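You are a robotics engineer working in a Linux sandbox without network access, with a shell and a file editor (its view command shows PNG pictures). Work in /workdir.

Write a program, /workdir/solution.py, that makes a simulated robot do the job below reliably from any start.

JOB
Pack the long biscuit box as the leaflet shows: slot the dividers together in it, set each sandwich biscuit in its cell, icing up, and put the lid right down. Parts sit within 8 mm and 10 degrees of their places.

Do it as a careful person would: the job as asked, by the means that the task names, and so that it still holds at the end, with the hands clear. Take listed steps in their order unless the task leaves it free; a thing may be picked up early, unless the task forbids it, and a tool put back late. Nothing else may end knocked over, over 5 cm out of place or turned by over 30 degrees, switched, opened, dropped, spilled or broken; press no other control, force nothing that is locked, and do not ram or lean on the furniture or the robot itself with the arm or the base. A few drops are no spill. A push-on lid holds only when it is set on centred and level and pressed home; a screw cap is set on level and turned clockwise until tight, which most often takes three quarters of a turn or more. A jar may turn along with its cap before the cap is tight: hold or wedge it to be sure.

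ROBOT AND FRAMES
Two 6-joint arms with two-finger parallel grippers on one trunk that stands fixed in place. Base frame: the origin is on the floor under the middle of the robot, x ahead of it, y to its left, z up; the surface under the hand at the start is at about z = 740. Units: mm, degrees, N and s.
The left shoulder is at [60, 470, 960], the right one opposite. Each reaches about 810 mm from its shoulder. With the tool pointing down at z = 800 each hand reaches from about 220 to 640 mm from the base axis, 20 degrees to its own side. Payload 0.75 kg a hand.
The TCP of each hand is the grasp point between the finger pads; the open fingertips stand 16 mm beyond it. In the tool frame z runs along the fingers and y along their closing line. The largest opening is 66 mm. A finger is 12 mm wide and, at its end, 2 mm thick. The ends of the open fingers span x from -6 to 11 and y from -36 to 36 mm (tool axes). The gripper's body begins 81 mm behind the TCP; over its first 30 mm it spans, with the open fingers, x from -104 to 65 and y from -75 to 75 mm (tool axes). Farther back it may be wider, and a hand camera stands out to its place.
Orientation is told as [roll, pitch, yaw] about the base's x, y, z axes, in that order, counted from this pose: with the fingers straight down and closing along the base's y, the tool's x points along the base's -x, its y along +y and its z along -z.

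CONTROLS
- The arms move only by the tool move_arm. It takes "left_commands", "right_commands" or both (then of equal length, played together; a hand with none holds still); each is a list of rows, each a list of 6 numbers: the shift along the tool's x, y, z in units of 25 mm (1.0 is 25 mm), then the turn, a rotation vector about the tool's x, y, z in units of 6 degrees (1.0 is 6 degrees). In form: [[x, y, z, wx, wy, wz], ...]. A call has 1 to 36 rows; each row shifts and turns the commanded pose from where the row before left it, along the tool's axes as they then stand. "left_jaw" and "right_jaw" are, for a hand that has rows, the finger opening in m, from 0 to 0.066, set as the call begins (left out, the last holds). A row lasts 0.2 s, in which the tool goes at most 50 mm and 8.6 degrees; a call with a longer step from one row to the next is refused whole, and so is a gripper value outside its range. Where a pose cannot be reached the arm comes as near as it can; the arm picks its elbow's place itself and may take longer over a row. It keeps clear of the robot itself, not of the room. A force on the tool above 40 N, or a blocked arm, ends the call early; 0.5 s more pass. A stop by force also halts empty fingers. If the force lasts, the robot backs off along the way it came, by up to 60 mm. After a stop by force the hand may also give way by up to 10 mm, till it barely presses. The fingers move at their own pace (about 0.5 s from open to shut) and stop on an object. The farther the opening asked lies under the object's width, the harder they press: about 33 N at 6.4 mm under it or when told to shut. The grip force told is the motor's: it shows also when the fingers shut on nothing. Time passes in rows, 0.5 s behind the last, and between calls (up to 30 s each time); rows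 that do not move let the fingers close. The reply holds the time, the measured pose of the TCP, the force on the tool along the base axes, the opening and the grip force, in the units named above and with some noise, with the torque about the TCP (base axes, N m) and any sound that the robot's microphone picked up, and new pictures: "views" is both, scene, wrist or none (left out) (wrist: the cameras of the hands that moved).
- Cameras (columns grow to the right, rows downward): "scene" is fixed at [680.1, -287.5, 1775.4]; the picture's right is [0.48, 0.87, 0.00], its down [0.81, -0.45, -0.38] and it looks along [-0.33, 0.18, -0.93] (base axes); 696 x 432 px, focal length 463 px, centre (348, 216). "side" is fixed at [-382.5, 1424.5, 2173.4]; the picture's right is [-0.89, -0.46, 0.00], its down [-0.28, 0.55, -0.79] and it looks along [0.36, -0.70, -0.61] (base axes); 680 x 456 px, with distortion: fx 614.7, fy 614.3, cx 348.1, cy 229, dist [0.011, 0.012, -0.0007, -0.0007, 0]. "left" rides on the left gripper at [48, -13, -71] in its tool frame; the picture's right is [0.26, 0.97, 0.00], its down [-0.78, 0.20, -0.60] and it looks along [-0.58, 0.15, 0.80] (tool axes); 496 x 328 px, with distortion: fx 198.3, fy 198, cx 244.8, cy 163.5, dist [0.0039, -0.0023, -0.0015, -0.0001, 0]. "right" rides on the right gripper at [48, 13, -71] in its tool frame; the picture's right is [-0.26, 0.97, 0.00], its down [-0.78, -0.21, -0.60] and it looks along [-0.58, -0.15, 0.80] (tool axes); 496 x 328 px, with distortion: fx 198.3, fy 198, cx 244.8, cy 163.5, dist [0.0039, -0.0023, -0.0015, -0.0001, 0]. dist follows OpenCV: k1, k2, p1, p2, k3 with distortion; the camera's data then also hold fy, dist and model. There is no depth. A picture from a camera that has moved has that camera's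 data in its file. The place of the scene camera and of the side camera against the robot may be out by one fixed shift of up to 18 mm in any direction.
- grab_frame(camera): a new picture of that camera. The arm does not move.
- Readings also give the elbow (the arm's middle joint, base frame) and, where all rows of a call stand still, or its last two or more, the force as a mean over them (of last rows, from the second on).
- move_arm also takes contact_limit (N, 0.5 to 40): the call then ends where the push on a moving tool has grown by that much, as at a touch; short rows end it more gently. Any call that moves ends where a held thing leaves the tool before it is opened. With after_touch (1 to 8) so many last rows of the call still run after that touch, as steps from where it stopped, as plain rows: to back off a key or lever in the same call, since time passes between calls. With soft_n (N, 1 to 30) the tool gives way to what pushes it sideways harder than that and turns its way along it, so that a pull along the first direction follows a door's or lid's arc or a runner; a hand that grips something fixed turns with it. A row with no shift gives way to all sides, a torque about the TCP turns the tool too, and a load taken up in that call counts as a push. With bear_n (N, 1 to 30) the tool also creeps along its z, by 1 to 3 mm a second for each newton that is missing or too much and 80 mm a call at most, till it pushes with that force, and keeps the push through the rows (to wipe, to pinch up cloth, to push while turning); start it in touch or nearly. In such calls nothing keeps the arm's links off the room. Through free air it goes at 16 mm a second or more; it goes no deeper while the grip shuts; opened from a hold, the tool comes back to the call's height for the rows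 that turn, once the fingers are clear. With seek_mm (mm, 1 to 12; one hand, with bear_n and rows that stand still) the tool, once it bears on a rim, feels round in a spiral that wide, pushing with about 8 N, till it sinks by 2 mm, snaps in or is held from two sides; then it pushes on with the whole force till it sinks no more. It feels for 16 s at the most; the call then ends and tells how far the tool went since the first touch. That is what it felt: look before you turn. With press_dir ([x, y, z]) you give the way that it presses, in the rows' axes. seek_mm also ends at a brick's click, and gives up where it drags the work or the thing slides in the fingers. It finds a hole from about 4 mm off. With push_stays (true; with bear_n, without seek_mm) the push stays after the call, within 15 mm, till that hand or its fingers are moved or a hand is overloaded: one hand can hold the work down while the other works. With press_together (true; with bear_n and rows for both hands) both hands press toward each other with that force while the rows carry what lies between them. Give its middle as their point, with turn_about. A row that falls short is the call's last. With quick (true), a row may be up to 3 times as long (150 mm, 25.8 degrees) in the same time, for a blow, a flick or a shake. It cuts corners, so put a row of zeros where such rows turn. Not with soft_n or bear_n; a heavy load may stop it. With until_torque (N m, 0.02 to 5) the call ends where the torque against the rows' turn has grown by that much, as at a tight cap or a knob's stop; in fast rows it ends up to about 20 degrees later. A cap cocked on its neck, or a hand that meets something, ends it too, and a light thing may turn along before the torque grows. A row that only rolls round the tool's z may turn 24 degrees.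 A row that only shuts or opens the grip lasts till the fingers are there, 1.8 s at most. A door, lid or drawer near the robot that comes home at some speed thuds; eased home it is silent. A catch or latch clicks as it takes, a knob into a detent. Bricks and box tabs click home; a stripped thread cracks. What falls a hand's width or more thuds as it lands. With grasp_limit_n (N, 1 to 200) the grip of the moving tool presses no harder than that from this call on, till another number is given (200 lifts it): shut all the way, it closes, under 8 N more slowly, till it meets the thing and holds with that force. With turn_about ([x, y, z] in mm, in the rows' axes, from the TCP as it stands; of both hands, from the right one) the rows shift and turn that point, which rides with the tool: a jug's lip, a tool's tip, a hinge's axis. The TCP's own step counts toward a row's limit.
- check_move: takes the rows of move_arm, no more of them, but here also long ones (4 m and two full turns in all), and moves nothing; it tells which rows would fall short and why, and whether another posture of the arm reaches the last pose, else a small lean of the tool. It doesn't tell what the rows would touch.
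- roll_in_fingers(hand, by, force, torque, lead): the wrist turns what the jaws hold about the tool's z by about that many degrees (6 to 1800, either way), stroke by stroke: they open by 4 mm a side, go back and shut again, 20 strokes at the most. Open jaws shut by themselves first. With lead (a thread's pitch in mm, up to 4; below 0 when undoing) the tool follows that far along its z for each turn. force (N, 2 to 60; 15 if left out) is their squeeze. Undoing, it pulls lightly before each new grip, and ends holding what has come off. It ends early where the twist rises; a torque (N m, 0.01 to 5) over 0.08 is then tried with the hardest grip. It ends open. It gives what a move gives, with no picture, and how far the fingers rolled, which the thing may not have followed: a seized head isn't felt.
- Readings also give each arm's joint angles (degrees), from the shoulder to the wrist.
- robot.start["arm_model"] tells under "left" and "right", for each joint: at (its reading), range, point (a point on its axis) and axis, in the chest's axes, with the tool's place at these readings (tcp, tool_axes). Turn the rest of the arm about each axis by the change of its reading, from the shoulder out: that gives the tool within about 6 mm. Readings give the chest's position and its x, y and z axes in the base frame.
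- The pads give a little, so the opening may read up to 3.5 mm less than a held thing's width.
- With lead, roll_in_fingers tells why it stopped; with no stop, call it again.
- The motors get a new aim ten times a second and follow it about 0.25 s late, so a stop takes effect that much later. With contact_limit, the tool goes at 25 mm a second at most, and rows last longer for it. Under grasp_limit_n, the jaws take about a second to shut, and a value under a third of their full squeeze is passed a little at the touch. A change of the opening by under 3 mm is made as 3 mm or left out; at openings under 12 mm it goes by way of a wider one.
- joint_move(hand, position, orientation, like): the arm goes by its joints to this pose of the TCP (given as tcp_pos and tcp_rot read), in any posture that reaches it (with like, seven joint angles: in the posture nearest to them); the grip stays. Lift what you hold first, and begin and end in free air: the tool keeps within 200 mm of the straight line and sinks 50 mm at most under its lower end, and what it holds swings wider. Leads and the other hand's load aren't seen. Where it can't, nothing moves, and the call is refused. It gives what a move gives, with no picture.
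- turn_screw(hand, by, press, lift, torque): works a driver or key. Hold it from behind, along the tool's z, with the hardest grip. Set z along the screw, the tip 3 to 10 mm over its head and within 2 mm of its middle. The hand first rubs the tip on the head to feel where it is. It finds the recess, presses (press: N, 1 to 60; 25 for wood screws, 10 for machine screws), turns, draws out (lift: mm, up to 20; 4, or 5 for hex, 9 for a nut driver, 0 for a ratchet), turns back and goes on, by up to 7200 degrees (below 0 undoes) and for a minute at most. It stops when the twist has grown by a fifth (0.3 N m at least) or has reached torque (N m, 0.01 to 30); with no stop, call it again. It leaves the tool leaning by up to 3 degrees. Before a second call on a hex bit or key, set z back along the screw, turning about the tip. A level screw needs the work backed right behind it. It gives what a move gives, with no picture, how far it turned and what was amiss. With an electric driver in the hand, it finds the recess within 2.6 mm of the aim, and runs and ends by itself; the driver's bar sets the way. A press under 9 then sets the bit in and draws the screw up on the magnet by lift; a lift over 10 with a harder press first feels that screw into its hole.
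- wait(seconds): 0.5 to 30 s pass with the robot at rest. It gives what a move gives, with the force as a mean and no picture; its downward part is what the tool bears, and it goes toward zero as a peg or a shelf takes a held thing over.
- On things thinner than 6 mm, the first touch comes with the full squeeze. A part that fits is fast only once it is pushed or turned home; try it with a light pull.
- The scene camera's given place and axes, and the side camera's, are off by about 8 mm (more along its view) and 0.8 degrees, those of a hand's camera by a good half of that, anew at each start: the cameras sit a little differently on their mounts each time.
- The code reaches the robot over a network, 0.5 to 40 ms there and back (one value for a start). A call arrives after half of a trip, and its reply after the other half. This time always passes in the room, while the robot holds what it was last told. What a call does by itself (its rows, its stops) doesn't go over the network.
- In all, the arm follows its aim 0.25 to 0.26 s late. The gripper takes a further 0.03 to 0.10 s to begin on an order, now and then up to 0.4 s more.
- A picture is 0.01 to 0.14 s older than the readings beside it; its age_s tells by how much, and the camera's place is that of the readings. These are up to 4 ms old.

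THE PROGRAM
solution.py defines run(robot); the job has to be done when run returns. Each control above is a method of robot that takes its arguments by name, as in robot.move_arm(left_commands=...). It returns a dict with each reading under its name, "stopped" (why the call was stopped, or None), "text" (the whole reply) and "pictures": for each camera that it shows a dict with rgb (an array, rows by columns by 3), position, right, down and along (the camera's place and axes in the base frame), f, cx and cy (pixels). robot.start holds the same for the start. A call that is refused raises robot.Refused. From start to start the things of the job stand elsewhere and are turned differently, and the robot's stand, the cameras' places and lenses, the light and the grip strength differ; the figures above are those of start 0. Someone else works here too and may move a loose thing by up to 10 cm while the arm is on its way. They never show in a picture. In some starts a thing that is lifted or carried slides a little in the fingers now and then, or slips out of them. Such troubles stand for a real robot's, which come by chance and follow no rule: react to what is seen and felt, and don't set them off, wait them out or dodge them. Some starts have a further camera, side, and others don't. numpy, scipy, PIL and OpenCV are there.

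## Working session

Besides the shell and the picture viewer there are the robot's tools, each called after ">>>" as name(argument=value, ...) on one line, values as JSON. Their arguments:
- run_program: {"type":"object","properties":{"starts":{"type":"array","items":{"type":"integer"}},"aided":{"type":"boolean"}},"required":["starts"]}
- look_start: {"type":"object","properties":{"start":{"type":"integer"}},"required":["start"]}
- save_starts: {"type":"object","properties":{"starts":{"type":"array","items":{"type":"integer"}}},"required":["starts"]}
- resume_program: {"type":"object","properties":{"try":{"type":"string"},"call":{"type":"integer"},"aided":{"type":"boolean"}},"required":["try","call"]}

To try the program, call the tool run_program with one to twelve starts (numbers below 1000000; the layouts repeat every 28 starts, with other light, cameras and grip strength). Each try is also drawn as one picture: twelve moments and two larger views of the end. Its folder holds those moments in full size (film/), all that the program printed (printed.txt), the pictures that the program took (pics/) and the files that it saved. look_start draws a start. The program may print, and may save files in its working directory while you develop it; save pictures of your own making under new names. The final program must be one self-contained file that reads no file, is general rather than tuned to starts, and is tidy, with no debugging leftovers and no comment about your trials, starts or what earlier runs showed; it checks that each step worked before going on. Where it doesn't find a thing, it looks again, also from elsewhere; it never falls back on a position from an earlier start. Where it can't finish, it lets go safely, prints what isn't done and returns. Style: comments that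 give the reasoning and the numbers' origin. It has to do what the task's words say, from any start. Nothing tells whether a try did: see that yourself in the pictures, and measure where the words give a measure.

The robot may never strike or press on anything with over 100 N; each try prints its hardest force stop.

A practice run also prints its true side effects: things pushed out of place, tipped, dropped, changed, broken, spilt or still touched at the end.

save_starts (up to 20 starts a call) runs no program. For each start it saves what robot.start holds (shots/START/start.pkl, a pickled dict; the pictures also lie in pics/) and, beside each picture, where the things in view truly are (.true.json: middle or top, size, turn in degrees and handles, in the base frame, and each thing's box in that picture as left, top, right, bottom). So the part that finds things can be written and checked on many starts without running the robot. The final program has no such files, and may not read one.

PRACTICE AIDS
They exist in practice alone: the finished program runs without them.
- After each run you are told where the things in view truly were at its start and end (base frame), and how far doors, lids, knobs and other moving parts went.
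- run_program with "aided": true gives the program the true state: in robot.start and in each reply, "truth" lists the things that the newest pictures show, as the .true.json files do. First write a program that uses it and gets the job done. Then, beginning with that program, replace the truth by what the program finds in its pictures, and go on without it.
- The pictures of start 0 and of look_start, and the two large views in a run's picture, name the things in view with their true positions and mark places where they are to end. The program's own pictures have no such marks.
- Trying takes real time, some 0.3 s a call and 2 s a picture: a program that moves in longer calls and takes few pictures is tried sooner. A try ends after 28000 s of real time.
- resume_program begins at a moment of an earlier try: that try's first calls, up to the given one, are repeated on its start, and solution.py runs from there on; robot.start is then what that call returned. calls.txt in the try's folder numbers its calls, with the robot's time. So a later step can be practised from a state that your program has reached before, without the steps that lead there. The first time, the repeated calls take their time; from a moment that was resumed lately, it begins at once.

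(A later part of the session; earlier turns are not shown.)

>>> run_program(starts=[259,260,261,262,263,264,265,266,267,268,269,270])

```text
start 259: the program ran to its end; ended at 1177 s after 694 calls; force stops 0; side effects: none; picture: runs/074_start259/film.png
truly, at the start (base frame, mm): long biscuit box middle [379.0, -155.0, 757.0], turned -82.0 degrees; long divider middle [379.0, -524.0, 759.0], turned -65.0 degrees; short divider middle [466.0, -401.0, 759.0], turned 25.0 degrees; short divider middle [487.0, -447.0, 759.0], turned 25.0 degrees; short divider middle [507.0, -492.0, 759.0], turned 25.0 degrees; short divider middle [528.0, -538.0, 759.0], turned 25.0 degrees; heart sandwich biscuit middle [393.0, 67.0, 754.0], turned -96.0 degrees; flower sandwich biscuit middle [342.0, 206.0, 754.0], turned -96.0 degrees; round sandwich biscuit middle [532.0, 119.0, 754.0], turned -96.0 degrees; heart sandwich biscuit middle [408.0, 199.0, 754.0], turned -96.0 degrees; flower sandwich biscuit middle [459.0, 60.0, 754.0], turned -96.0 degrees; flower sandwich biscuit middle [335.0, 140.0, 754.0], turned -96.0 degrees; heart sandwich biscuit middle [473.0, 192.0, 754.0], turned -96.0 degrees; round sandwich biscuit middle [525.0, 53.0, 754.0], turned -96.0 degrees; flower sandwich biscuit middle [401.0, 133.0, 754.0], turned -96.0 degrees; heart sandwich biscuit middle [328.0, 75.0, 754.0], turned -96.0 degrees
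truly, at the end (base frame, mm): long biscuit box middle [385.0, -146.0, 757.0], turned -81.0 degrees; long divider middle [385.0, -146.0, 757.0], turned 98.0 degrees; short divider middle [396.0, -223.0, 757.0], turned 8.0 degrees; short divider middle [381.0, -121.0, 757.0], turned 9.0 degrees; short divider middle [373.0, -69.0, 757.0], turned 5.0 degrees; short divider middle [389.0, -172.0, 757.0], turned 8.0 degrees; heart sandwich biscuit middle [417.0, -195.0, 754.0], turned -81.0 degrees; flower sandwich biscuit middle [344.0, -49.0, 754.0], turned -81.0 degrees; round sandwich biscuit middle [410.0, -142.0, 754.0], turned -80.0 degrees; heart sandwich biscuit middle [373.0, -252.0, 754.0], turned -82.0 degrees; flower sandwich biscuit middle [402.0, -90.0, 754.0], turned -81.0 degrees; flower sandwich biscuit middle [426.0, -240.0, 754.0], turned -80.0 degrees; heart sandwich biscuit middle [351.0, -98.0, 754.0], turned -81.0 degrees; round sandwich biscuit middle [358.0, -151.0, 754.0], turned -81.0 degrees; flower sandwich biscuit middle [365.0, -202.0, 754.0], turned -81.0 degrees; heart sandwich biscuit middle [393.0, -42.0, 754.0], turned -80.0 degrees
Trouble: the short divider doesn't go into its slot.
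The box is packed and its lid is down.

start 260: the program ran to its end; ended at 1019 s after 611 calls; force stops 0; side effects: none; picture: runs/074_start260/film.png
truly, at the start (base frame, mm): long biscuit box middle [372.0, -60.0, 757.0], turned -85.0 degrees; long divider middle [315.0, -402.0, 759.0], turned 93.0 degrees; short divider middle [495.0, -293.0, 759.0], turned 7.0 degrees; short divider middle [501.0, -342.0, 759.0], turned 7.0 degrees; short divider middle [506.0, -392.0, 759.0], turned 7.0 degrees; short divider middle [512.0, -442.0, 759.0], turned 7.0 degrees; heart sandwich biscuit middle [410.0, 176.0, 754.0], turned -76.0 degrees; flower sandwich biscuit middle [313.0, 287.0, 754.0], turned -76.0 degrees; round sandwich biscuit middle [522.0, 272.0, 754.0], turned -76.0 degrees; heart sandwich biscuit middle [377.0, 304.0, 754.0], turned -76.0 degrees; flower sandwich biscuit middle [474.0, 192.0, 754.0], turned -76.0 degrees; flower sandwich biscuit middle [330.0, 223.0, 754.0], turned -76.0 degrees; heart sandwich biscuit middle [441.0, 320.0, 754.0], turned -76.0 degrees; round sandwich biscuit middle [538.0, 208.0, 754.0], turned -76.0 degrees; flower sandwich biscuit middle [394.0, 240.0, 754.0], turned -76.0 degrees; heart sandwich biscuit middle [346.0, 159.0, 754.0], turned -76.0 degrees
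truly, at the end (base frame, mm): long biscuit box middle [374.0, -60.0, 757.0], turned -85.0 degrees; long divider middle [374.0, -59.0, 757.0], turned 95.0 degrees; short divider middle [381.0, -137.0, 757.0], turned 5.0 degrees; short divider middle [376.0, -85.0, 757.0], turned 5.0 degrees; short divider middle [372.0, -33.0, 757.0], turned 5.0 degrees; short divider middle [368.0, 19.0, 757.0], turned 1.0 degrees; heart sandwich biscuit middle [342.0, -7.0, 754.0], turned -86.0 degrees; flower sandwich biscuit middle [396.0, -3.0, 754.0], turned -85.0 degrees; round sandwich biscuit middle [347.0, -58.0, 754.0], turned -85.0 degrees; heart sandwich biscuit middle [390.0, 48.0, 754.0], turned -85.0 degrees; flower sandwich biscuit middle [352.0, -113.0, 754.0], turned -85.0 degrees; flower sandwich biscuit middle [340.0, 42.0, 754.0], turned -85.0 degrees; heart sandwich biscuit middle [403.0, -108.0, 754.0], turned -87.0 degrees; round sandwich biscuit middle [399.0, -56.0, 754.0], turned -84.0 degrees; flower sandwich biscuit middle [407.0, -159.0, 754.0], turned -85.0 degrees; heart sandwich biscuit middle [356.0, -164.0, 754.0], turned -85.0 degrees
The box is packed and its lid is down.

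start 261: the program ran to its end; ended at 1198 s after 689 calls; force stops 0; side effects: none; picture: runs/074_start261/film.png
truly, at the start (base frame, mm): long biscuit box middle [473.0, -119.0, 757.0], turned -99.0 degrees; long divider middle [442.0, -421.0, 759.0], turned -104.0 degrees; short divider middle [598.0, -411.0, 759.0], turned -24.0 degrees; short divider middle [578.0, -457.0, 759.0], turned -24.0 degrees; short divider middle [558.0, -503.0, 759.0], turned -24.0 degrees; short divider middle [538.0, -549.0, 759.0], turned -24.0 degrees; heart sandwich biscuit middle [522.0, 113.0, 754.0], turned -82.0 degrees; flower sandwich biscuit middle [439.0, 235.0, 754.0], turned -82.0 degrees; round sandwich biscuit middle [644.0, 196.0, 754.0], turned -82.0 degrees; heart sandwich biscuit middle [504.0, 244.0, 754.0], turned -82.0 degrees; flower sandwich biscuit middle [587.0, 122.0, 754.0], turned -82.0 degrees; flower sandwich biscuit middle [447.0, 170.0, 754.0], turned -82.0 degrees; heart sandwich biscuit middle [569.0, 253.0, 754.0], turned -82.0 degrees; round sandwich biscuit middle [653.0, 131.0, 754.0], turned -82.0 degrees; flower sandwich biscuit middle [513.0, 179.0, 754.0], turned -82.0 degrees; heart sandwich biscuit middle [456.0, 104.0, 754.0], turned -82.0 degrees
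truly, at the end (base frame, mm): long biscuit box middle [472.0, -128.0, 757.0], turned -97.0 degrees; long divider middle [472.0, -127.0, 757.0], turned -97.0 degrees; short divider middle [462.0, -204.0, 757.0], turned -7.0 degrees; short divider middle [475.0, -101.0, 757.0], turned -7.0 degrees; short divider middle [482.0, -49.0, 757.0], turned -7.0 degrees; short divider middle [468.0, -152.0, 757.0], turned -8.0 degrees; heart sandwich biscuit middle [452.0, -71.0, 754.0], turned -98.0 degrees; flower sandwich biscuit middle [504.0, -79.0, 754.0], turned -97.0 degrees; round sandwich biscuit middle [497.0, -131.0, 754.0], turned -97.0 degrees; heart sandwich biscuit middle [433.0, -225.0, 754.0], turned -96.0 degrees; flower sandwich biscuit middle [485.0, -231.0, 754.0], turned -97.0 degrees; flower sandwich biscuit middle [439.0, -174.0, 754.0], turned -97.0 degrees; heart sandwich biscuit middle [489.0, -183.0, 754.0], turned -98.0 degrees; round sandwich biscuit middle [447.0, -124.0, 754.0], turned -97.0 degrees; flower sandwich biscuit middle [459.0, -21.0, 754.0], turned -98.0 degrees; heart sandwich biscuit middle [511.0, -26.0, 754.0], turned -96.0 degrees
Trouble: the flower isn't where it was.
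The box is packed and its lid is down.

start 262: the program ran to its end; ended at 1127 s after 682 calls; force stops 0; side effects: none; picture: runs/074_start262/film.png
truly, at the start (base frame, mm): long biscuit box middle [375.0, -110.0, 757.0], turned -105.0 degrees; long divider middle [368.0, -447.0, 759.0], turned -84.0 degrees; short divider middle [489.0, -359.0, 759.0], turned 6.0 degrees; short divider middle [494.0, -409.0, 759.0], turned 6.0 degrees; short divider middle [499.0, -458.0, 759.0], turned 6.0 degrees; short divider middle [505.0, -508.0, 759.0], turned 6.0 degrees; heart sandwich biscuit middle [377.0, 119.0, 754.0], turned -89.0 degrees; flower sandwich biscuit middle [309.0, 250.0, 754.0], turned -89.0 degrees; round sandwich biscuit middle [508.0, 188.0, 754.0], turned -89.0 degrees; heart sandwich biscuit middle [375.0, 251.0, 754.0], turned -89.0 degrees; flower sandwich biscuit middle [443.0, 120.0, 754.0], turned -89.0 degrees; flower sandwich biscuit middle [310.0, 184.0, 754.0], turned -89.0 degrees; heart sandwich biscuit middle [441.0, 253.0, 754.0], turned -89.0 degrees; round sandwich biscuit middle [509.0, 122.0, 754.0], turned -89.0 degrees; flower sandwich biscuit middle [376.0, 185.0, 754.0], turned -89.0 degrees; heart sandwich biscuit middle [311.0, 118.0, 754.0], turned -89.0 degrees
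truly, at the end (base frame, mm): long biscuit box middle [378.0, -107.0, 757.0], turned -105.0 degrees; long divider middle [377.0, -106.0, 757.0], turned 75.0 degrees; short divider middle [357.0, -182.0, 757.0], turned -17.0 degrees; short divider middle [371.0, -132.0, 757.0], turned -15.0 degrees; short divider middle [398.0, -31.0, 757.0], turned -18.0 degrees; short divider middle [384.0, -82.0, 757.0], turned -15.0 degrees; heart sandwich biscuit middle [367.0, -52.0, 754.0], turned -106.0 degrees; flower sandwich biscuit middle [374.0, -214.0, 754.0], turned -105.0 degrees; round sandwich biscuit middle [405.0, -116.0, 754.0], turned -105.0 degrees; heart sandwich biscuit middle [324.0, -200.0, 754.0], turned -104.0 degrees; flower sandwich biscuit middle [416.0, -66.0, 754.0], turned -106.0 degrees; flower sandwich biscuit middle [380.0, -3.0, 754.0], turned -106.0 degrees; heart sandwich biscuit middle [387.0, -165.0, 754.0], turned -105.0 degrees; round sandwich biscuit middle [353.0, -102.0, 754.0], turned -105.0 degrees; flower sandwich biscuit middle [339.0, -149.0, 754.0], turned -105.0 degrees; heart sandwich biscuit middle [429.0, -14.0, 754.0], turned -105.0 degrees
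The box is packed and its lid is down.

start 263: the program ran to its end; ended at 1234 s after 718 calls; force stops 0; side effects: none; picture: runs/074_start263/film.png
truly, at the start (base frame, mm): long biscuit box middle [492.0, -148.0, 757.0], turned -87.0 degrees; long divider middle [432.0, -457.0, 759.0], turned -102.0 degrees; short divider middle [575.0, -410.0, 759.0], turned -12.0 degrees; short divider middle [565.0, -459.0, 759.0], turned -12.0 degrees; short divider middle [554.0, -508.0, 759.0], turned -12.0 degrees; short divider middle [544.0, -557.0, 759.0], turned -12.0 degrees; heart sandwich biscuit middle [488.0, 84.0, 754.0], turned -101.0 degrees; flower sandwich biscuit middle [449.0, 226.0, 754.0], turned -101.0 degrees; round sandwich biscuit middle [630.0, 122.0, 754.0], turned -101.0 degrees; heart sandwich biscuit middle [514.0, 213.0, 754.0], turned -101.0 degrees; flower sandwich biscuit middle [552.0, 70.0, 754.0], turned -101.0 degrees; flower sandwich biscuit middle [436.0, 161.0, 754.0], turned -101.0 degrees; heart sandwich biscuit middle [578.0, 200.0, 754.0], turned -101.0 degrees; round sandwich biscuit middle [617.0, 57.0, 754.0], turned -101.0 degrees; flower sandwich biscuit middle [501.0, 148.0, 754.0], turned -101.0 degrees; heart sandwich biscuit middle [423.0, 97.0, 754.0], turned -101.0 degrees
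truly, at the end (base frame, mm): long biscuit box middle [494.0, -142.0, 757.0], turned -87.0 degrees; long divider middle [494.0, -143.0, 757.0], turned -87.0 degrees; short divider middle [498.0, -221.0, 757.0], turned 3.0 degrees; short divider middle [496.0, -169.0, 757.0], turned 2.0 degrees; short divider middle [490.0, -65.0, 757.0], turned 3.0 degrees; short divider middle [493.0, -117.0, 757.0], turned 3.0 degrees; heart sandwich biscuit middle [472.0, -248.0, 754.0], turned -86.0 degrees; flower sandwich biscuit middle [516.0, -89.0, 754.0], turned -87.0 degrees; round sandwich biscuit middle [520.0, -143.0, 754.0], turned -87.0 degrees; heart sandwich biscuit middle [466.0, -92.0, 754.0], turned -87.0 degrees; flower sandwich biscuit middle [463.0, -42.0, 754.0], turned -86.0 degrees; flower sandwich biscuit middle [471.0, -196.0, 754.0], turned -87.0 degrees; heart sandwich biscuit middle [523.0, -193.0, 754.0], turned -86.0 degrees; round sandwich biscuit middle [468.0, -146.0, 754.0], turned -87.0 degrees; flower sandwich biscuit middle [525.0, -244.0, 754.0], turned -87.0 degrees; heart sandwich biscuit middle [511.0, -38.0, 754.0], turned -88.0 degrees
The box is packed and its lid is down.

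start 264: the program ran to its end; ended at 1042 s after 626 calls; force stops 0; side effects: gb heart3 broken; picture: runs/074_start264/film.png
truly, at the start (base frame, mm): long biscuit box middle [381.0, -140.0, 757.0], turned -85.0 degrees; long divider middle [355.0, -490.0, 759.0], turned -75.0 degrees; short divider middle [462.0, -385.0, 759.0], turned 15.0 degrees; short divider middle [474.0, -433.0, 759.0], turned 15.0 degrees; short divider middle [487.0, -481.0, 759.0], turned 15.0 degrees; short divider middle [500.0, -530.0, 759.0], turned 15.0 degrees; heart sandwich biscuit middle [388.0, 78.0, 754.0], turned -96.0 degrees; flower sandwich biscuit middle [337.0, 216.0, 754.0], turned -96.0 degrees; round sandwich biscuit middle [526.0, 129.0, 754.0], turned -96.0 degrees; heart sandwich biscuit middle [402.0, 209.0, 754.0], turned -96.0 degrees; flower sandwich biscuit middle [453.0, 71.0, 754.0], turned -96.0 degrees; flower sandwich biscuit middle [329.0, 151.0, 754.0], turned -96.0 degrees; heart sandwich biscuit middle [468.0, 202.0, 754.0], turned -96.0 degrees; round sandwich biscuit middle [519.0, 63.0, 754.0], turned -96.0 degrees; flower sandwich biscuit middle [395.0, 143.0, 754.0], turned -96.0 degrees; heart sandwich biscuit middle [322.0, 85.0, 754.0], turned -96.0 degrees
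truly, at the end (base frame, mm): long biscuit box middle [382.0, -140.0, 757.0], turned -85.0 degrees; long divider middle [383.0, -139.0, 757.0], turned 95.0 degrees; short divider middle [385.0, -165.0, 757.0], turned 5.0 degrees; short divider middle [390.0, -217.0, 757.0], turned 5.0 degrees; short divider middle [381.0, -114.0, 757.0], turned 5.0 degrees; short divider middle [376.0, -61.0, 757.0], turned 5.0 degrees; heart sandwich biscuit middle [412.0, -190.0, 754.0], turned -84.0 degrees; flower sandwich biscuit middle [417.0, -241.0, 754.0], turned -85.0 degrees; round sandwich biscuit middle [407.0, -140.0, 754.0], turned -85.0 degrees; heart sandwich biscuit middle [365.0, -244.0, 754.0], turned -86.0 degrees; flower sandwich biscuit middle [401.0, -87.0, 754.0], turned -85.0 degrees; flower sandwich biscuit middle [348.0, -36.0, 754.0], turned -79.0 degrees; heart sandwich biscuit middle [351.0, -88.0, 754.0], turned -86.0 degrees; round sandwich biscuit middle [356.0, -142.0, 754.0], turned -84.0 degrees; flower sandwich biscuit middle [361.0, -195.0, 754.0], turned -84.0 degrees; heart sandwich biscuit middle [398.0, -37.0, 754.0], turned -85.0 degrees
Trouble: the flower isn't where it was.
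The box is packed and its lid is down.

start 265: the program ran to its end; ended at 1380 s after 851 calls; force stops 0; side effects: none; picture: runs/074_start265/film.png
truly, at the start (base frame, mm): long biscuit box middle [371.0, -177.0, 757.0], turned -80.0 degrees; long divider middle [368.0, -480.0, 759.0], turned -98.0 degrees; short divider middle [507.0, -423.0, 759.0], turned -8.0 degrees; short divider middle [500.0, -473.0, 759.0], turned -8.0 degrees; short divider middle [493.0, -522.0, 759.0], turned -8.0 degrees; short divider middle [487.0, -572.0, 759.0], turned -8.0 degrees; heart sandwich biscuit middle [415.0, 63.0, 754.0], turned -78.0 degrees; flower sandwich biscuit middle [323.0, 178.0, 754.0], turned -78.0 degrees; round sandwich biscuit middle [530.0, 155.0, 754.0], turned -78.0 degrees; heart sandwich biscuit middle [387.0, 192.0, 754.0], turned -78.0 degrees; flower sandwich biscuit middle [480.0, 76.0, 754.0], turned -78.0 degrees; flower sandwich biscuit middle [337.0, 113.0, 754.0], turned -78.0 degrees; heart sandwich biscuit middle [452.0, 206.0, 754.0], turned -78.0 degrees; round sandwich biscuit middle [544.0, 90.0, 754.0], turned -78.0 degrees; flower sandwich biscuit middle [401.0, 127.0, 754.0], turned -78.0 degrees; heart sandwich biscuit middle [351.0, 49.0, 754.0], turned -78.0 degrees
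truly, at the end (base frame, mm): long biscuit box middle [375.0, -169.0, 757.0], turned -80.0 degrees; long divider middle [375.0, -168.0, 757.0], turned -79.0 degrees; short divider middle [390.0, -245.0, 757.0], turned 10.0 degrees; short divider middle [380.0, -194.0, 757.0], turned 10.0 degrees; short divider middle [370.0, -143.0, 757.0], turned 10.0 degrees; short divider middle [361.0, -91.0, 757.0], turned 8.0 degrees; heart sandwich biscuit middle [410.0, -215.0, 754.0], turned -80.0 degrees; flower sandwich biscuit middle [418.0, -266.0, 754.0], turned -79.0 degrees; round sandwich biscuit middle [401.0, -164.0, 754.0], turned -79.0 degrees; heart sandwich biscuit middle [366.0, -275.0, 754.0], turned -79.0 degrees; flower sandwich biscuit middle [358.0, -225.0, 754.0], turned -79.0 degrees; flower sandwich biscuit middle [390.0, -113.0, 754.0], turned -80.0 degrees; heart sandwich biscuit middle [339.0, -121.0, 754.0], turned -81.0 degrees; round sandwich biscuit middle [347.0, -175.0, 754.0], turned -80.0 degrees; flower sandwich biscuit middle [331.0, -73.0, 754.0], turned -80.0 degrees; heart sandwich biscuit middle [383.0, -60.0, 754.0], turned -78.0 degrees
The box is packed and its lid is down.

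start 266: the program ran to its end; ended at 957 s after 587 calls; force stops 0; side effects: none; picture: runs/074_start266/film.png
truly, at the start (base frame, mm): long biscuit box middle [374.0, 8.0, 757.0], turned -84.0 degrees; long divider middle [343.0, -357.0, 759.0], turned -83.0 degrees; short divider middle [463.0, -267.0, 759.0], turned 7.0 degrees; short divider middle [469.0, -317.0, 759.0], turned 7.0 degrees; short divider middle [475.0, -367.0, 759.0], turned 7.0 degrees; short divider middle [481.0, -416.0, 759.0], turned 7.0 degrees; heart sandwich biscuit middle [375.0, 214.0, 754.0], turned -93.0 degrees; flower sandwich biscuit middle [315.0, 349.0, 754.0], turned -93.0 degrees; round sandwich biscuit middle [510.0, 273.0, 754.0], turned -93.0 degrees; heart sandwich biscuit middle [381.0, 345.0, 754.0], turned -93.0 degrees; flower sandwich biscuit middle [440.0, 210.0, 754.0], turned -93.0 degrees; flower sandwich biscuit middle [312.0, 283.0, 754.0], turned -93.0 degrees; heart sandwich biscuit middle [447.0, 342.0, 754.0], turned -93.0 degrees; round sandwich biscuit middle [506.0, 207.0, 754.0], turned -93.0 degrees; flower sandwich biscuit middle [378.0, 279.0, 754.0], turned -93.0 degrees; heart sandwich biscuit middle [309.0, 217.0, 754.0], turned -93.0 degrees
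truly, at the end (base frame, mm): long biscuit box middle [361.0, -4.0, 757.0], turned -77.0 degrees; long divider middle [361.0, -3.0, 757.0], turned -76.0 degrees; short divider middle [342.0, 73.0, 757.0], turned 14.0 degrees; short divider middle [379.0, -79.0, 757.0], turned 8.0 degrees; short divider middle [355.0, 22.0, 757.0], turned 17.0 degrees; short divider middle [367.0, -28.0, 757.0], turned 12.0 degrees; heart sandwich biscuit middle [355.0, -107.0, 754.0], turned -76.0 degrees; flower sandwich biscuit middle [372.0, 56.0, 754.0], turned -76.0 degrees; round sandwich biscuit middle [385.0, 5.0, 754.0], turned -76.0 degrees; heart sandwich biscuit middle [360.0, 105.0, 754.0], turned -77.0 degrees; flower sandwich biscuit middle [410.0, -96.0, 754.0], turned -76.0 degrees; flower sandwich biscuit middle [311.0, 92.0, 754.0], turned -77.0 degrees; heart sandwich biscuit middle [394.0, -46.0, 754.0], turned -75.0 degrees; round sandwich biscuit middle [333.0, -6.0, 754.0], turned -77.0 degrees; flower sandwich biscuit middle [346.0, -57.0, 754.0], turned -77.0 degrees; heart sandwich biscuit middle [320.0, 42.0, 754.0], turned -78.0 degrees
The box is packed and its lid is down.

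start 267: the program ran to its end; ended at 1002 s after 596 calls; force stops 0; side effects: none; picture: runs/074_start267/film.png
truly, at the start (base frame, mm): long biscuit box middle [359.0, -172.0, 757.0], turned -83.0 degrees; long divider middle [346.0, -476.0, 759.0], turned -87.0 degrees; short divider middle [472.0, -394.0, 759.0], turned 3.0 degrees; short divider middle [475.0, -444.0, 759.0], turned 3.0 degrees; short divider middle [478.0, -494.0, 759.0], turned 3.0 degrees; short divider middle [480.0, -544.0, 759.0], turned 3.0 degrees; heart sandwich biscuit middle [366.0, 69.0, 754.0], turned -95.0 degrees; flower sandwich biscuit middle [311.0, 206.0, 754.0], turned -95.0 degrees; round sandwich biscuit middle [503.0, 124.0, 754.0], turned -95.0 degrees; heart sandwich biscuit middle [377.0, 201.0, 754.0], turned -95.0 degrees; flower sandwich biscuit middle [431.0, 63.0, 754.0], turned -95.0 degrees; flower sandwich biscuit middle [305.0, 140.0, 754.0], turned -95.0 degrees; heart sandwich biscuit middle [442.0, 195.0, 754.0], turned -95.0 degrees; round sandwich biscuit middle [497.0, 58.0, 754.0], turned -95.0 degrees; flower sandwich biscuit middle [371.0, 135.0, 754.0], turned -95.0 degrees; heart sandwich biscuit middle [300.0, 75.0, 754.0], turned -95.0 degrees
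truly, at the end (base frame, mm): long biscuit box middle [363.0, -168.0, 757.0], turned -83.0 degrees; long divider middle [363.0, -167.0, 757.0], turned 97.0 degrees; short divider middle [373.0, -245.0, 757.0], turned 7.0 degrees; short divider middle [367.0, -193.0, 757.0], turned 7.0 degrees; short divider middle [360.0, -142.0, 757.0], turned 8.0 degrees; short divider middle [353.0, -90.0, 757.0], turned 7.0 degrees; heart sandwich biscuit middle [394.0, -216.0, 754.0], turned -81.0 degrees; flower sandwich biscuit middle [323.0, -68.0, 754.0], turned -82.0 degrees; round sandwich biscuit middle [390.0, -163.0, 754.0], turned -82.0 degrees; heart sandwich biscuit middle [348.0, -272.0, 754.0], turned -82.0 degrees; flower sandwich biscuit middle [383.0, -113.0, 754.0], turned -82.0 degrees; flower sandwich biscuit middle [402.0, -266.0, 754.0], turned -82.0 degrees; heart sandwich biscuit middle [329.0, -118.0, 754.0], turned -83.0 degrees; round sandwich biscuit middle [338.0, -170.0, 754.0], turned -82.0 degrees; flower sandwich biscuit middle [341.0, -223.0, 754.0], turned -82.0 degrees; heart sandwich biscuit middle [375.0, -61.0, 754.0], turned -80.0 degrees
The box is packed and its lid is down.

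start 268: the program ran to its end; ended at 1243 s after 761 calls; force stops 0; side effects: none; picture: runs/074_start268/film.png
truly, at the start (base frame, mm): long biscuit box middle [429.0, -136.0, 757.0], turned -94.0 degrees; long divider middle [416.0, -474.0, 759.0], turned -83.0 degrees; short divider middle [535.0, -383.0, 759.0], turned 7.0 degrees; short divider middle [542.0, -433.0, 759.0], turned 7.0 degrees; short divider middle [548.0, -482.0, 759.0], turned 7.0 degrees; short divider middle [554.0, -532.0, 759.0], turned 7.0 degrees; heart sandwich biscuit middle [472.0, 80.0, 754.0], turned -79.0 degrees; flower sandwich biscuit middle [383.0, 197.0, 754.0], turned -79.0 degrees; round sandwich biscuit middle [589.0, 169.0, 754.0], turned -79.0 degrees; heart sandwich biscuit middle [448.0, 209.0, 754.0], turned -79.0 degrees; flower sandwich biscuit middle [537.0, 92.0, 754.0], turned -79.0 degrees; flower sandwich biscuit middle [395.0, 132.0, 754.0], turned -79.0 degrees; heart sandwich biscuit middle [512.0, 222.0, 754.0], turned -79.0 degrees; round sandwich biscuit middle [602.0, 104.0, 754.0], turned -79.0 degrees; flower sandwich biscuit middle [460.0, 144.0, 754.0], turned -79.0 degrees; heart sandwich biscuit middle [407.0, 67.0, 754.0], turned -79.0 degrees
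truly, at the end (base frame, mm): long biscuit box middle [434.0, -126.0, 757.0], turned -95.0 degrees; long divider middle [435.0, -125.0, 757.0], turned 86.0 degrees; short divider middle [429.0, -203.0, 757.0], turned -6.0 degrees; short divider middle [433.0, -151.0, 757.0], turned -5.0 degrees; short divider middle [437.0, -99.0, 757.0], turned -5.0 degrees; short divider middle [441.0, -47.0, 757.0], turned -7.0 degrees; heart sandwich biscuit middle [412.0, -71.0, 754.0], turned -94.0 degrees; flower sandwich biscuit middle [453.0, -229.0, 754.0], turned -95.0 degrees; round sandwich biscuit middle [461.0, -125.0, 754.0], turned -95.0 degrees; heart sandwich biscuit middle [401.0, -225.0, 754.0], turned -95.0 degrees; flower sandwich biscuit middle [463.0, -75.0, 754.0], turned -93.0 degrees; flower sandwich biscuit middle [402.0, -176.0, 754.0], turned -95.0 degrees; heart sandwich biscuit middle [454.0, -179.0, 754.0], turned -95.0 degrees; round sandwich biscuit middle [408.0, -125.0, 754.0], turned -95.0 degrees; flower sandwich biscuit middle [415.0, -22.0, 754.0], turned -95.0 degrees; heart sandwich biscuit middle [468.0, -23.0, 754.0], turned -94.0 degrees
The box is packed and its lid is down.

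start 269: the program ran to its end; ended at 1056 s after 622 calls; force stops 0; side effects: none; picture: runs/074_start269/film.png
truly, at the start (base frame, mm): long biscuit box middle [430.0, 6.0, 757.0], turned -93.0 degrees; long divider middle [359.0, -345.0, 759.0], turned -105.0 degrees; short divider middle [520.0, -249.0, 759.0], turned -8.0 degrees; short divider middle [513.0, -298.0, 759.0], turned -8.0 degrees; short divider middle [506.0, -348.0, 759.0], turned -8.0 degrees; short divider middle [499.0, -397.0, 759.0], turned -8.0 degrees; heart sandwich biscuit middle [440.0, 224.0, 754.0], turned -97.0 degrees; flower sandwich biscuit middle [389.0, 362.0, 754.0], turned -97.0 degrees; round sandwich biscuit middle [578.0, 274.0, 754.0], turned -97.0 degrees; heart sandwich biscuit middle [455.0, 355.0, 754.0], turned -97.0 degrees; flower sandwich biscuit middle [505.0, 216.0, 754.0], turned -97.0 degrees; flower sandwich biscuit middle [382.0, 297.0, 754.0], turned -97.0 degrees; heart sandwich biscuit middle [520.0, 347.0, 754.0], turned -97.0 degrees; round sandwich biscuit middle [571.0, 208.0, 754.0], turned -97.0 degrees; flower sandwich biscuit middle [447.0, 289.0, 754.0], turned -97.0 degrees; heart sandwich biscuit middle [374.0, 231.0, 754.0], turned -97.0 degrees
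truly, at the end (base frame, mm): long biscuit box middle [398.0, 0.0, 757.0], turned -80.0 degrees; long divider middle [398.0, 1.0, 757.0], turned -80.0 degrees; short divider middle [412.0, -76.0, 757.0], turned 8.0 degrees; short divider middle [385.0, 77.0, 757.0], turned 6.0 degrees; short divider middle [403.0, -25.0, 757.0], turned 10.0 degrees; short divider middle [394.0, 26.0, 757.0], turned 11.0 degrees; heart sandwich biscuit middle [389.0, -106.0, 754.0], turned -81.0 degrees; flower sandwich biscuit middle [413.0, 56.0, 754.0], turned -81.0 degrees; round sandwich biscuit middle [425.0, 4.0, 754.0], turned -80.0 degrees; heart sandwich biscuit middle [405.0, 105.0, 754.0], turned -80.0 degrees; flower sandwich biscuit middle [382.0, -56.0, 754.0], turned -81.0 degrees; flower sandwich biscuit middle [352.0, 96.0, 754.0], turned -80.0 degrees; heart sandwich biscuit middle [430.0, -46.0, 754.0], turned -81.0 degrees; round sandwich biscuit middle [370.0, -3.0, 754.0], turned -79.0 degrees; flower sandwich biscuit middle [440.0, -98.0, 754.0], turned -80.0 degrees; heart sandwich biscuit middle [362.0, 48.0, 754.0], turned -82.0 degrees
Trouble: the heart has been moved.
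The box is packed and its lid is down.

start 270: the program ran to its end; ended at 1043 s after 632 calls; force stops 0; side effects: none; picture: runs/074_start270/film.png
truly, at the start (base frame, mm): long biscuit box middle [438.0, -24.0, 757.0], turned -91.0 degrees; long divider middle [365.0, -400.0, 759.0], turned -107.0 degrees; short divider middle [541.0, -317.0, 759.0], turned -6.0 degrees; short divider middle [535.0, -367.0, 759.0], turned -6.0 degrees; short divider middle [530.0, -417.0, 759.0], turned -6.0 degrees; short divider middle [524.0, -466.0, 759.0], turned -6.0 degrees; heart sandwich biscuit middle [441.0, 181.0, 754.0], turned -92.0 degrees; flower sandwich biscuit middle [380.0, 315.0, 754.0], turned -92.0 degrees; round sandwich biscuit middle [576.0, 242.0, 754.0], turned -92.0 degrees; heart sandwich biscuit middle [446.0, 313.0, 754.0], turned -92.0 degrees; flower sandwich biscuit middle [507.0, 178.0, 754.0], turned -92.0 degrees; flower sandwich biscuit middle [378.0, 250.0, 754.0], turned -92.0 degrees; heart sandwich biscuit middle [512.0, 310.0, 754.0], turned -92.0 degrees; round sandwich biscuit middle [573.0, 176.0, 754.0], turned -92.0 degrees; flower sandwich biscuit middle [444.0, 247.0, 754.0], turned -92.0 degrees; heart sandwich biscuit middle [375.0, 184.0, 754.0], turned -92.0 degrees
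truly, at the end (base frame, mm): long biscuit box middle [413.0, -23.0, 757.0], turned -81.0 degrees; long divider middle [412.0, -23.0, 757.0], turned -81.0 degrees; short divider middle [424.0, -100.0, 757.0], turned 8.0 degrees; short divider middle [417.0, -49.0, 757.0], turned 8.0 degrees; short divider middle [400.0, 54.0, 757.0], turned 4.0 degrees; short divider middle [409.0, 2.0, 757.0], turned 9.0 degrees; heart sandwich biscuit middle [400.0, -129.0, 754.0], turned -80.0 degrees; flower sandwich biscuit middle [430.0, 31.0, 754.0], turned -82.0 degrees; round sandwich biscuit middle [439.0, -18.0, 754.0], turned -81.0 degrees; heart sandwich biscuit middle [422.0, 85.0, 754.0], turned -81.0 degrees; flower sandwich biscuit middle [394.0, -78.0, 754.0], turned -82.0 degrees; flower sandwich biscuit middle [371.0, 75.0, 754.0], turned -82.0 degrees; heart sandwich biscuit middle [446.0, -71.0, 754.0], turned -83.0 degrees; round sandwich biscuit middle [386.0, -25.0, 754.0], turned -82.0 degrees; flower sandwich biscuit middle [452.0, -121.0, 754.0], turned -80.0 degrees; heart sandwich biscuit middle [379.0, 25.0, 754.0], turned -83.0 degrees
The box is packed and its lid is down.
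```

```bash
cd /workdir; cp solution.py final_074.py; md5sum final_074.py; python3 - <<'E'
import glob,re
L=[l.split() for l in open('/workdir/runs/074_start264/calls.txt') if l[0].isdigit()]
pics={int(f.split('/')[-1][:3]):f.split('_')[-1][0] for f in glob.glob('/workdir/runs/074_start264/pics/*.png')}
print(' '.join(f"{l[0]}{dict(move_arm='m',wait='W',joint_move='J')[l[3]]}{pics.get(int(l[0]),'').upper()}" for l in L if int(l[0])>195))
E
grep -rhoa "gb [a-z]*[0-9]*" --include=*.txt --include=*.json . 2>/dev/null | sort | uniq -c | head
```

```text
e4b7a686e6c9289ed4093bc90d8e10ea  final_074.py
196m 197m 198mR 199m 200mR 201m 202m 203J 204m 205m 206m 207m 208m 209m 210m 211m 212W 213W 214W 215m 216m 217m 218m 219m 220m 221m 222m 223m 224m 225m 226m 227mR 228m 229m 230m 231m 232J 233mR 234m 235m 236m 237m 238mR 239m 240W 241WR 242W 243mR 244m 245W 246W 247W 248m 249m 250W 251W 252W 253m 254mR 255m 256m 257m 258m 259mR 260J 261m 262m 263m 264mR 265m 266mR 267W 268W 269WL 270m 271m 272W 273WL 274W 275m 276m 277m 278m 279m 280m 281m 282m 283m 284m 285m 286J 287m 288m 289m 290m 291m 292m 293m 294m 295mL 296m 297W 298W 299W 300m 301m 302m 303m 304mR 305m 306m 307m 308m 309m 310m 311m 312J 313m 314m 315m 316m 317m 318m 319mR 320W 321W 322WR 323m 324m 325m 326m 327mR 328m 329m 330JR 331m 332mR 333m 334m 335m 336m 337W 338W 339W 340m 341m 342W 343W 344W 345mR 346m 347W 348W 349W 350mR 351m 352W 353W 354W 355mR 356m 357m 358m 359mL 360m 361m 362m 363m 364m 365m 366m 367J 368m 369m 370mL 371m 372m 373m 374W 375W 376W 377m 378mR 379m 380m 381m 382m 383m 384m 385m 386m 387m 388J 389m 390m 391m 392m 393m 394m 395m 396m 397m 398W 399W 400W 401m 402m 403mR 404m 405m 406m 407m 408mR 409m 410m 411m 412m 413mR 414m 415m 416J 417mL 418m 419m 420m 421m 422m 423m 424m 425W 426W 427WL 428m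 429m 430mL 431m 432J 433m 434m 435mL 436m 437m 438mL 439m 440m 441m 442m 443W 444W 445W 446m 447m 448W 449W 450W 451m 452mL 453m 454mL 455m 456m 457mL 458J 459m 460m 461m 462mL 463m 464mL 465m 466W 467W 468WR 469m 470m 471W 472W 473W 474m 475m 476m 477m 478m 479m 480m 481mR 482m 483m 484m 485mL 486m 487J 488m 489m 490m 491m 492m 493m 494m 495m 496W 497W 498W 499m 500m 501m 502m 503m 504mL 505m 506J 507m 508m 509m 510m 511m 512JR 513m 514m 515m 516m 517m 518m 519W 520W 521W 522m 523m 524W 525W 526W 527m 528mR 529m 530m 531m 532m 533mR 534m 535m 536m 537m 538mR 539m 540m 541J 542mL 543m 544m 545m 546m 547m 548m 549W 550W 551W 552m 553m 554WL 555W 556W 557m 558m 559m 560m 561m 562mR 563m 564JR 565m 566m 567mR 568m 569m 570m 571m 572m 573m 574m 575m 576W 577W 578W 579m 580m 581m 582m 583mR 584m 585mR 586m 587m 588m 589mR 590m 591m 592m 593m 594mR 595m 596m 597m 598J 599mL 600m 601m 602m 603m 604m 605m 606m 607m 608W 609W 610W 611m 612m 613m 614mL 615m 616m 617m 618m 619m 620m 621m 622mR 623m 624mR 625m 626m
```

```bash
cd /workdir && cat > solution.py <<'E'
def run(robot):
    s = robot.start
    print({k: s[k] for k in s if k.endswith(("opening", "grip_force", "tcp_pos", "time"))})
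E
```

```text
(no output)
```

>>> resume_program(try="074_start264", call=546)

```text
start 264: the program ran to its end; ended at 910 s after 0 calls; force stops 0; side effects: none; picture: runs/075_start264/film.png
truly, at the start (base frame, mm): long biscuit box middle [381.0, -140.0, 757.0], turned -85.0 degrees; long divider middle [355.0, -490.0, 759.0], turned -75.0 degrees; short divider middle [462.0, -385.0, 759.0], turned 15.0 degrees; short divider middle [474.0, -433.0, 759.0], turned 15.0 degrees; short divider middle [487.0, -481.0, 759.0], turned 15.0 degrees; short divider middle [500.0, -530.0, 759.0], turned 15.0 degrees; heart sandwich biscuit middle [388.0, 78.0, 754.0], turned -96.0 degrees; flower sandwich biscuit middle [337.0, 216.0, 754.0], turned -96.0 degrees; round sandwich biscuit middle [526.0, 129.0, 754.0], turned -96.0 degrees; heart sandwich biscuit middle [402.0, 209.0, 754.0], turned -96.0 degrees; flower sandwich biscuit middle [453.0, 71.0, 754.0], turned -96.0 degrees; flower sandwich biscuit middle [329.0, 151.0, 754.0], turned -96.0 degrees; heart sandwich biscuit middle [468.0, 202.0, 754.0], turned -96.0 degrees; round sandwich biscuit middle [519.0, 63.0, 754.0], turned -96.0 degrees; flower sandwich biscuit middle [395.0, 143.0, 754.0], turned -96.0 degrees; heart sandwich biscuit middle [322.0, 85.0, 754.0], turned -96.0 degrees
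truly, at the end (base frame, mm): long biscuit box middle [381.0, -140.0, 757.0], turned -85.0 degrees; long divider middle [382.0, -140.0, 757.0], turned 95.0 degrees; short divider middle [384.0, -166.0, 757.0], turned 5.0 degrees; short divider middle [388.0, -217.0, 757.0], turned 5.0 degrees; short divider middle [380.0, -114.0, 757.0], turned 5.0 degrees; short divider middle [375.0, -62.0, 757.0], turned 5.0 degrees; heart sandwich biscuit middle [411.0, -191.0, 754.0], turned -85.0 degrees; flower sandwich biscuit middle [416.0, -241.0, 754.0], turned -85.0 degrees; round sandwich biscuit middle [406.0, -141.0, 754.0], turned -85.0 degrees; heart sandwich biscuit middle [402.0, 209.0, 754.0], turned -96.0 degrees; flower sandwich biscuit middle [400.0, -87.0, 754.0], turned -85.0 degrees; flower sandwich biscuit middle [347.0, -37.0, 754.0], turned -80.0 degrees; heart sandwich biscuit middle [351.0, -88.0, 754.0], turned -86.0 degrees; round sandwich biscuit middle [355.0, -142.0, 754.0], turned -84.0 degrees; flower sandwich biscuit middle [360.0, -195.0, 754.0], turned -84.0 degrees; heart sandwich biscuit middle [397.0, -38.0, 754.0], turned -85.0 degrees
{'time': 909.9, 'left_tcp_pos': [408.7, 214.5, 770.6], 'left_opening': 49.6, 'left_grip_force': 0.0, 'right_tcp_pos': [311.8, -436.5, 960.0], 'right_opening': 66.0, 'right_grip_force': 0.1}
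```

```bash
cd /workdir && cat solution.py | head -5 && cp final_074.py solution.py && md5sum solution.py final_074.py && wc -l solution.py && ls && ls runs | tail -30
```

```text
def run(robot):
    s = robot.start
    print({k: s[k] for k in s if k.endswith(("opening", "grip_force", "tcp_pos", "time"))})
e4b7a686e6c9289ed4093bc90d8e10ea  solution.py
e4b7a686e6c9289ed4093bc90d8e10ea  final_074.py
1665 solution.py
__pycache__
final_074.py
pics
runs
shots
solution.py
src
src_nip
src_old1
src_v027
src_v028
src_v029
src_v046
src_v059
src_v065
src_v069
src_v071
src_v073
start0
tools
v
v_droop.png
v_edge.png
v_edge2.png
v_tip.png
073_start252
073_start253
073_start254
073_start255
073_start256
073_start257
073_start258
074_start259
074_start260
074_start261
074_start262
074_start263
074_start264
074_start265
074_start266
074_start267
074_start268
074_start269
074_start270
075_start264
mock0
mock1
mock14
mock17
mock18
mock19
mock22
mock3
mock5
mock9
```

```bash
cd /workdir && ls runs/074_start264 && sed -n 540,630p runs/074_start264/calls.txt | cut -c1-220
```

```text
calls.txt
film
film.png
pics
printed.txt
solution.py
540 893.4 s move_arm
541 896.0 s joint_move
542 902.4 s move_arm
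543 905.1 s move_arm
544 905.8 s move_arm
545 907.4 s move_arm
546 909.9 s move_arm
547 913.0 s move_arm
548 914.9 s move_arm
549 916.4 s wait
550 917.4 s wait
551 918.4 s wait
552 919.6 s move_arm
553 922.1 s move_arm
554 923.6 s wait
555 924.7 s wait
556 925.7 s wait
557 927.8 s move_arm
558 930.7 s move_arm
559 931.5 s move_arm
560 935.1 s move_arm
561 935.8 s move_arm
562 936.9 s move_arm
563 938.9 s move_arm
564 939.6 s joint_move
565 942.5 s move_arm
566 945.8 s move_arm
567 946.5 s move_arm
568 947.7 s move_arm
569 948.4 s move_arm
570 950.2 s move_arm
571 952.3 s move_arm
572 954.5 s move_arm
573 956.4 s move_arm
574 958.5 s move_arm
575 961.0 s move_arm
576 962.6 s wait
577 963.6 s wait
578 964.6 s wait
579 966.9 s move_arm
580 970.1 s move_arm
581 970.9 s move_arm
582 972.6 s move_arm
583 974.7 s move_arm
584 975.4 s move_arm
585 976.2 s move_arm
586 977.3 s move_arm
587 978.9 s move_arm
588 980.0 s move_arm
589 980.7 s move_arm
590 983.3 s move_arm
591 984.0 s move_arm
592 986.0 s move_arm
593 986.7 s move_arm
594 989.1 s move_arm
595 989.8 s move_arm
596 992.2 s move_arm
597 992.9 s move_arm
598 994.5 s joint_move
599 996.5 s move_arm
600 997.2 s move_arm
601 999.0 s move_arm
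602 1000.9 s move_arm
603 1003.0 s move_arm
604 1005.2 s move_arm
605 1007.1 s move_arm
606 1009.0 s move_arm
607 1010.8 s move_arm
608 1012.3 s wait
609 1013.3 s wait
610 1014.3 s wait
611 1016.6 s move_arm
612 1019.2 s move_arm
613 1019.9 s move_arm
614 1022.9 s move_arm
615 1023.6 s move_arm
616 1026.2 s move_arm
617 1028.3 s move_arm
618 1030.8 s move_arm
619 1033.4 s move_arm
620 1034.1 s move_arm
621 1034.9 s move_arm
622 1036.0 s move_arm
623 1037.4 s move_arm
624 1038.3 s move_arm
625 1039.0 s move_arm
626 1041.6 s move_arm
```

```bash
cd /workdir && cat runs/074_start264/printed.txt | tail -40; ls src; wc -l src/*
```

```text
Trouble: the flower isn't where it was.
The box is packed and its lid is down.
10_geometry.py
20_arm.py
30_vision.py
40_hand.py
50_things.py
60_control.py
70_table.py
80_job.py
90_run.py
   97 src/10_geometry.py
   35 src/20_arm.py
  276 src/30_vision.py
   52 src/40_hand.py
  127 src/50_things.py
  275 src/60_control.py
  368 src/70_table.py
  372 src/80_job.py
   63 src/90_run.py
 1665 total
```

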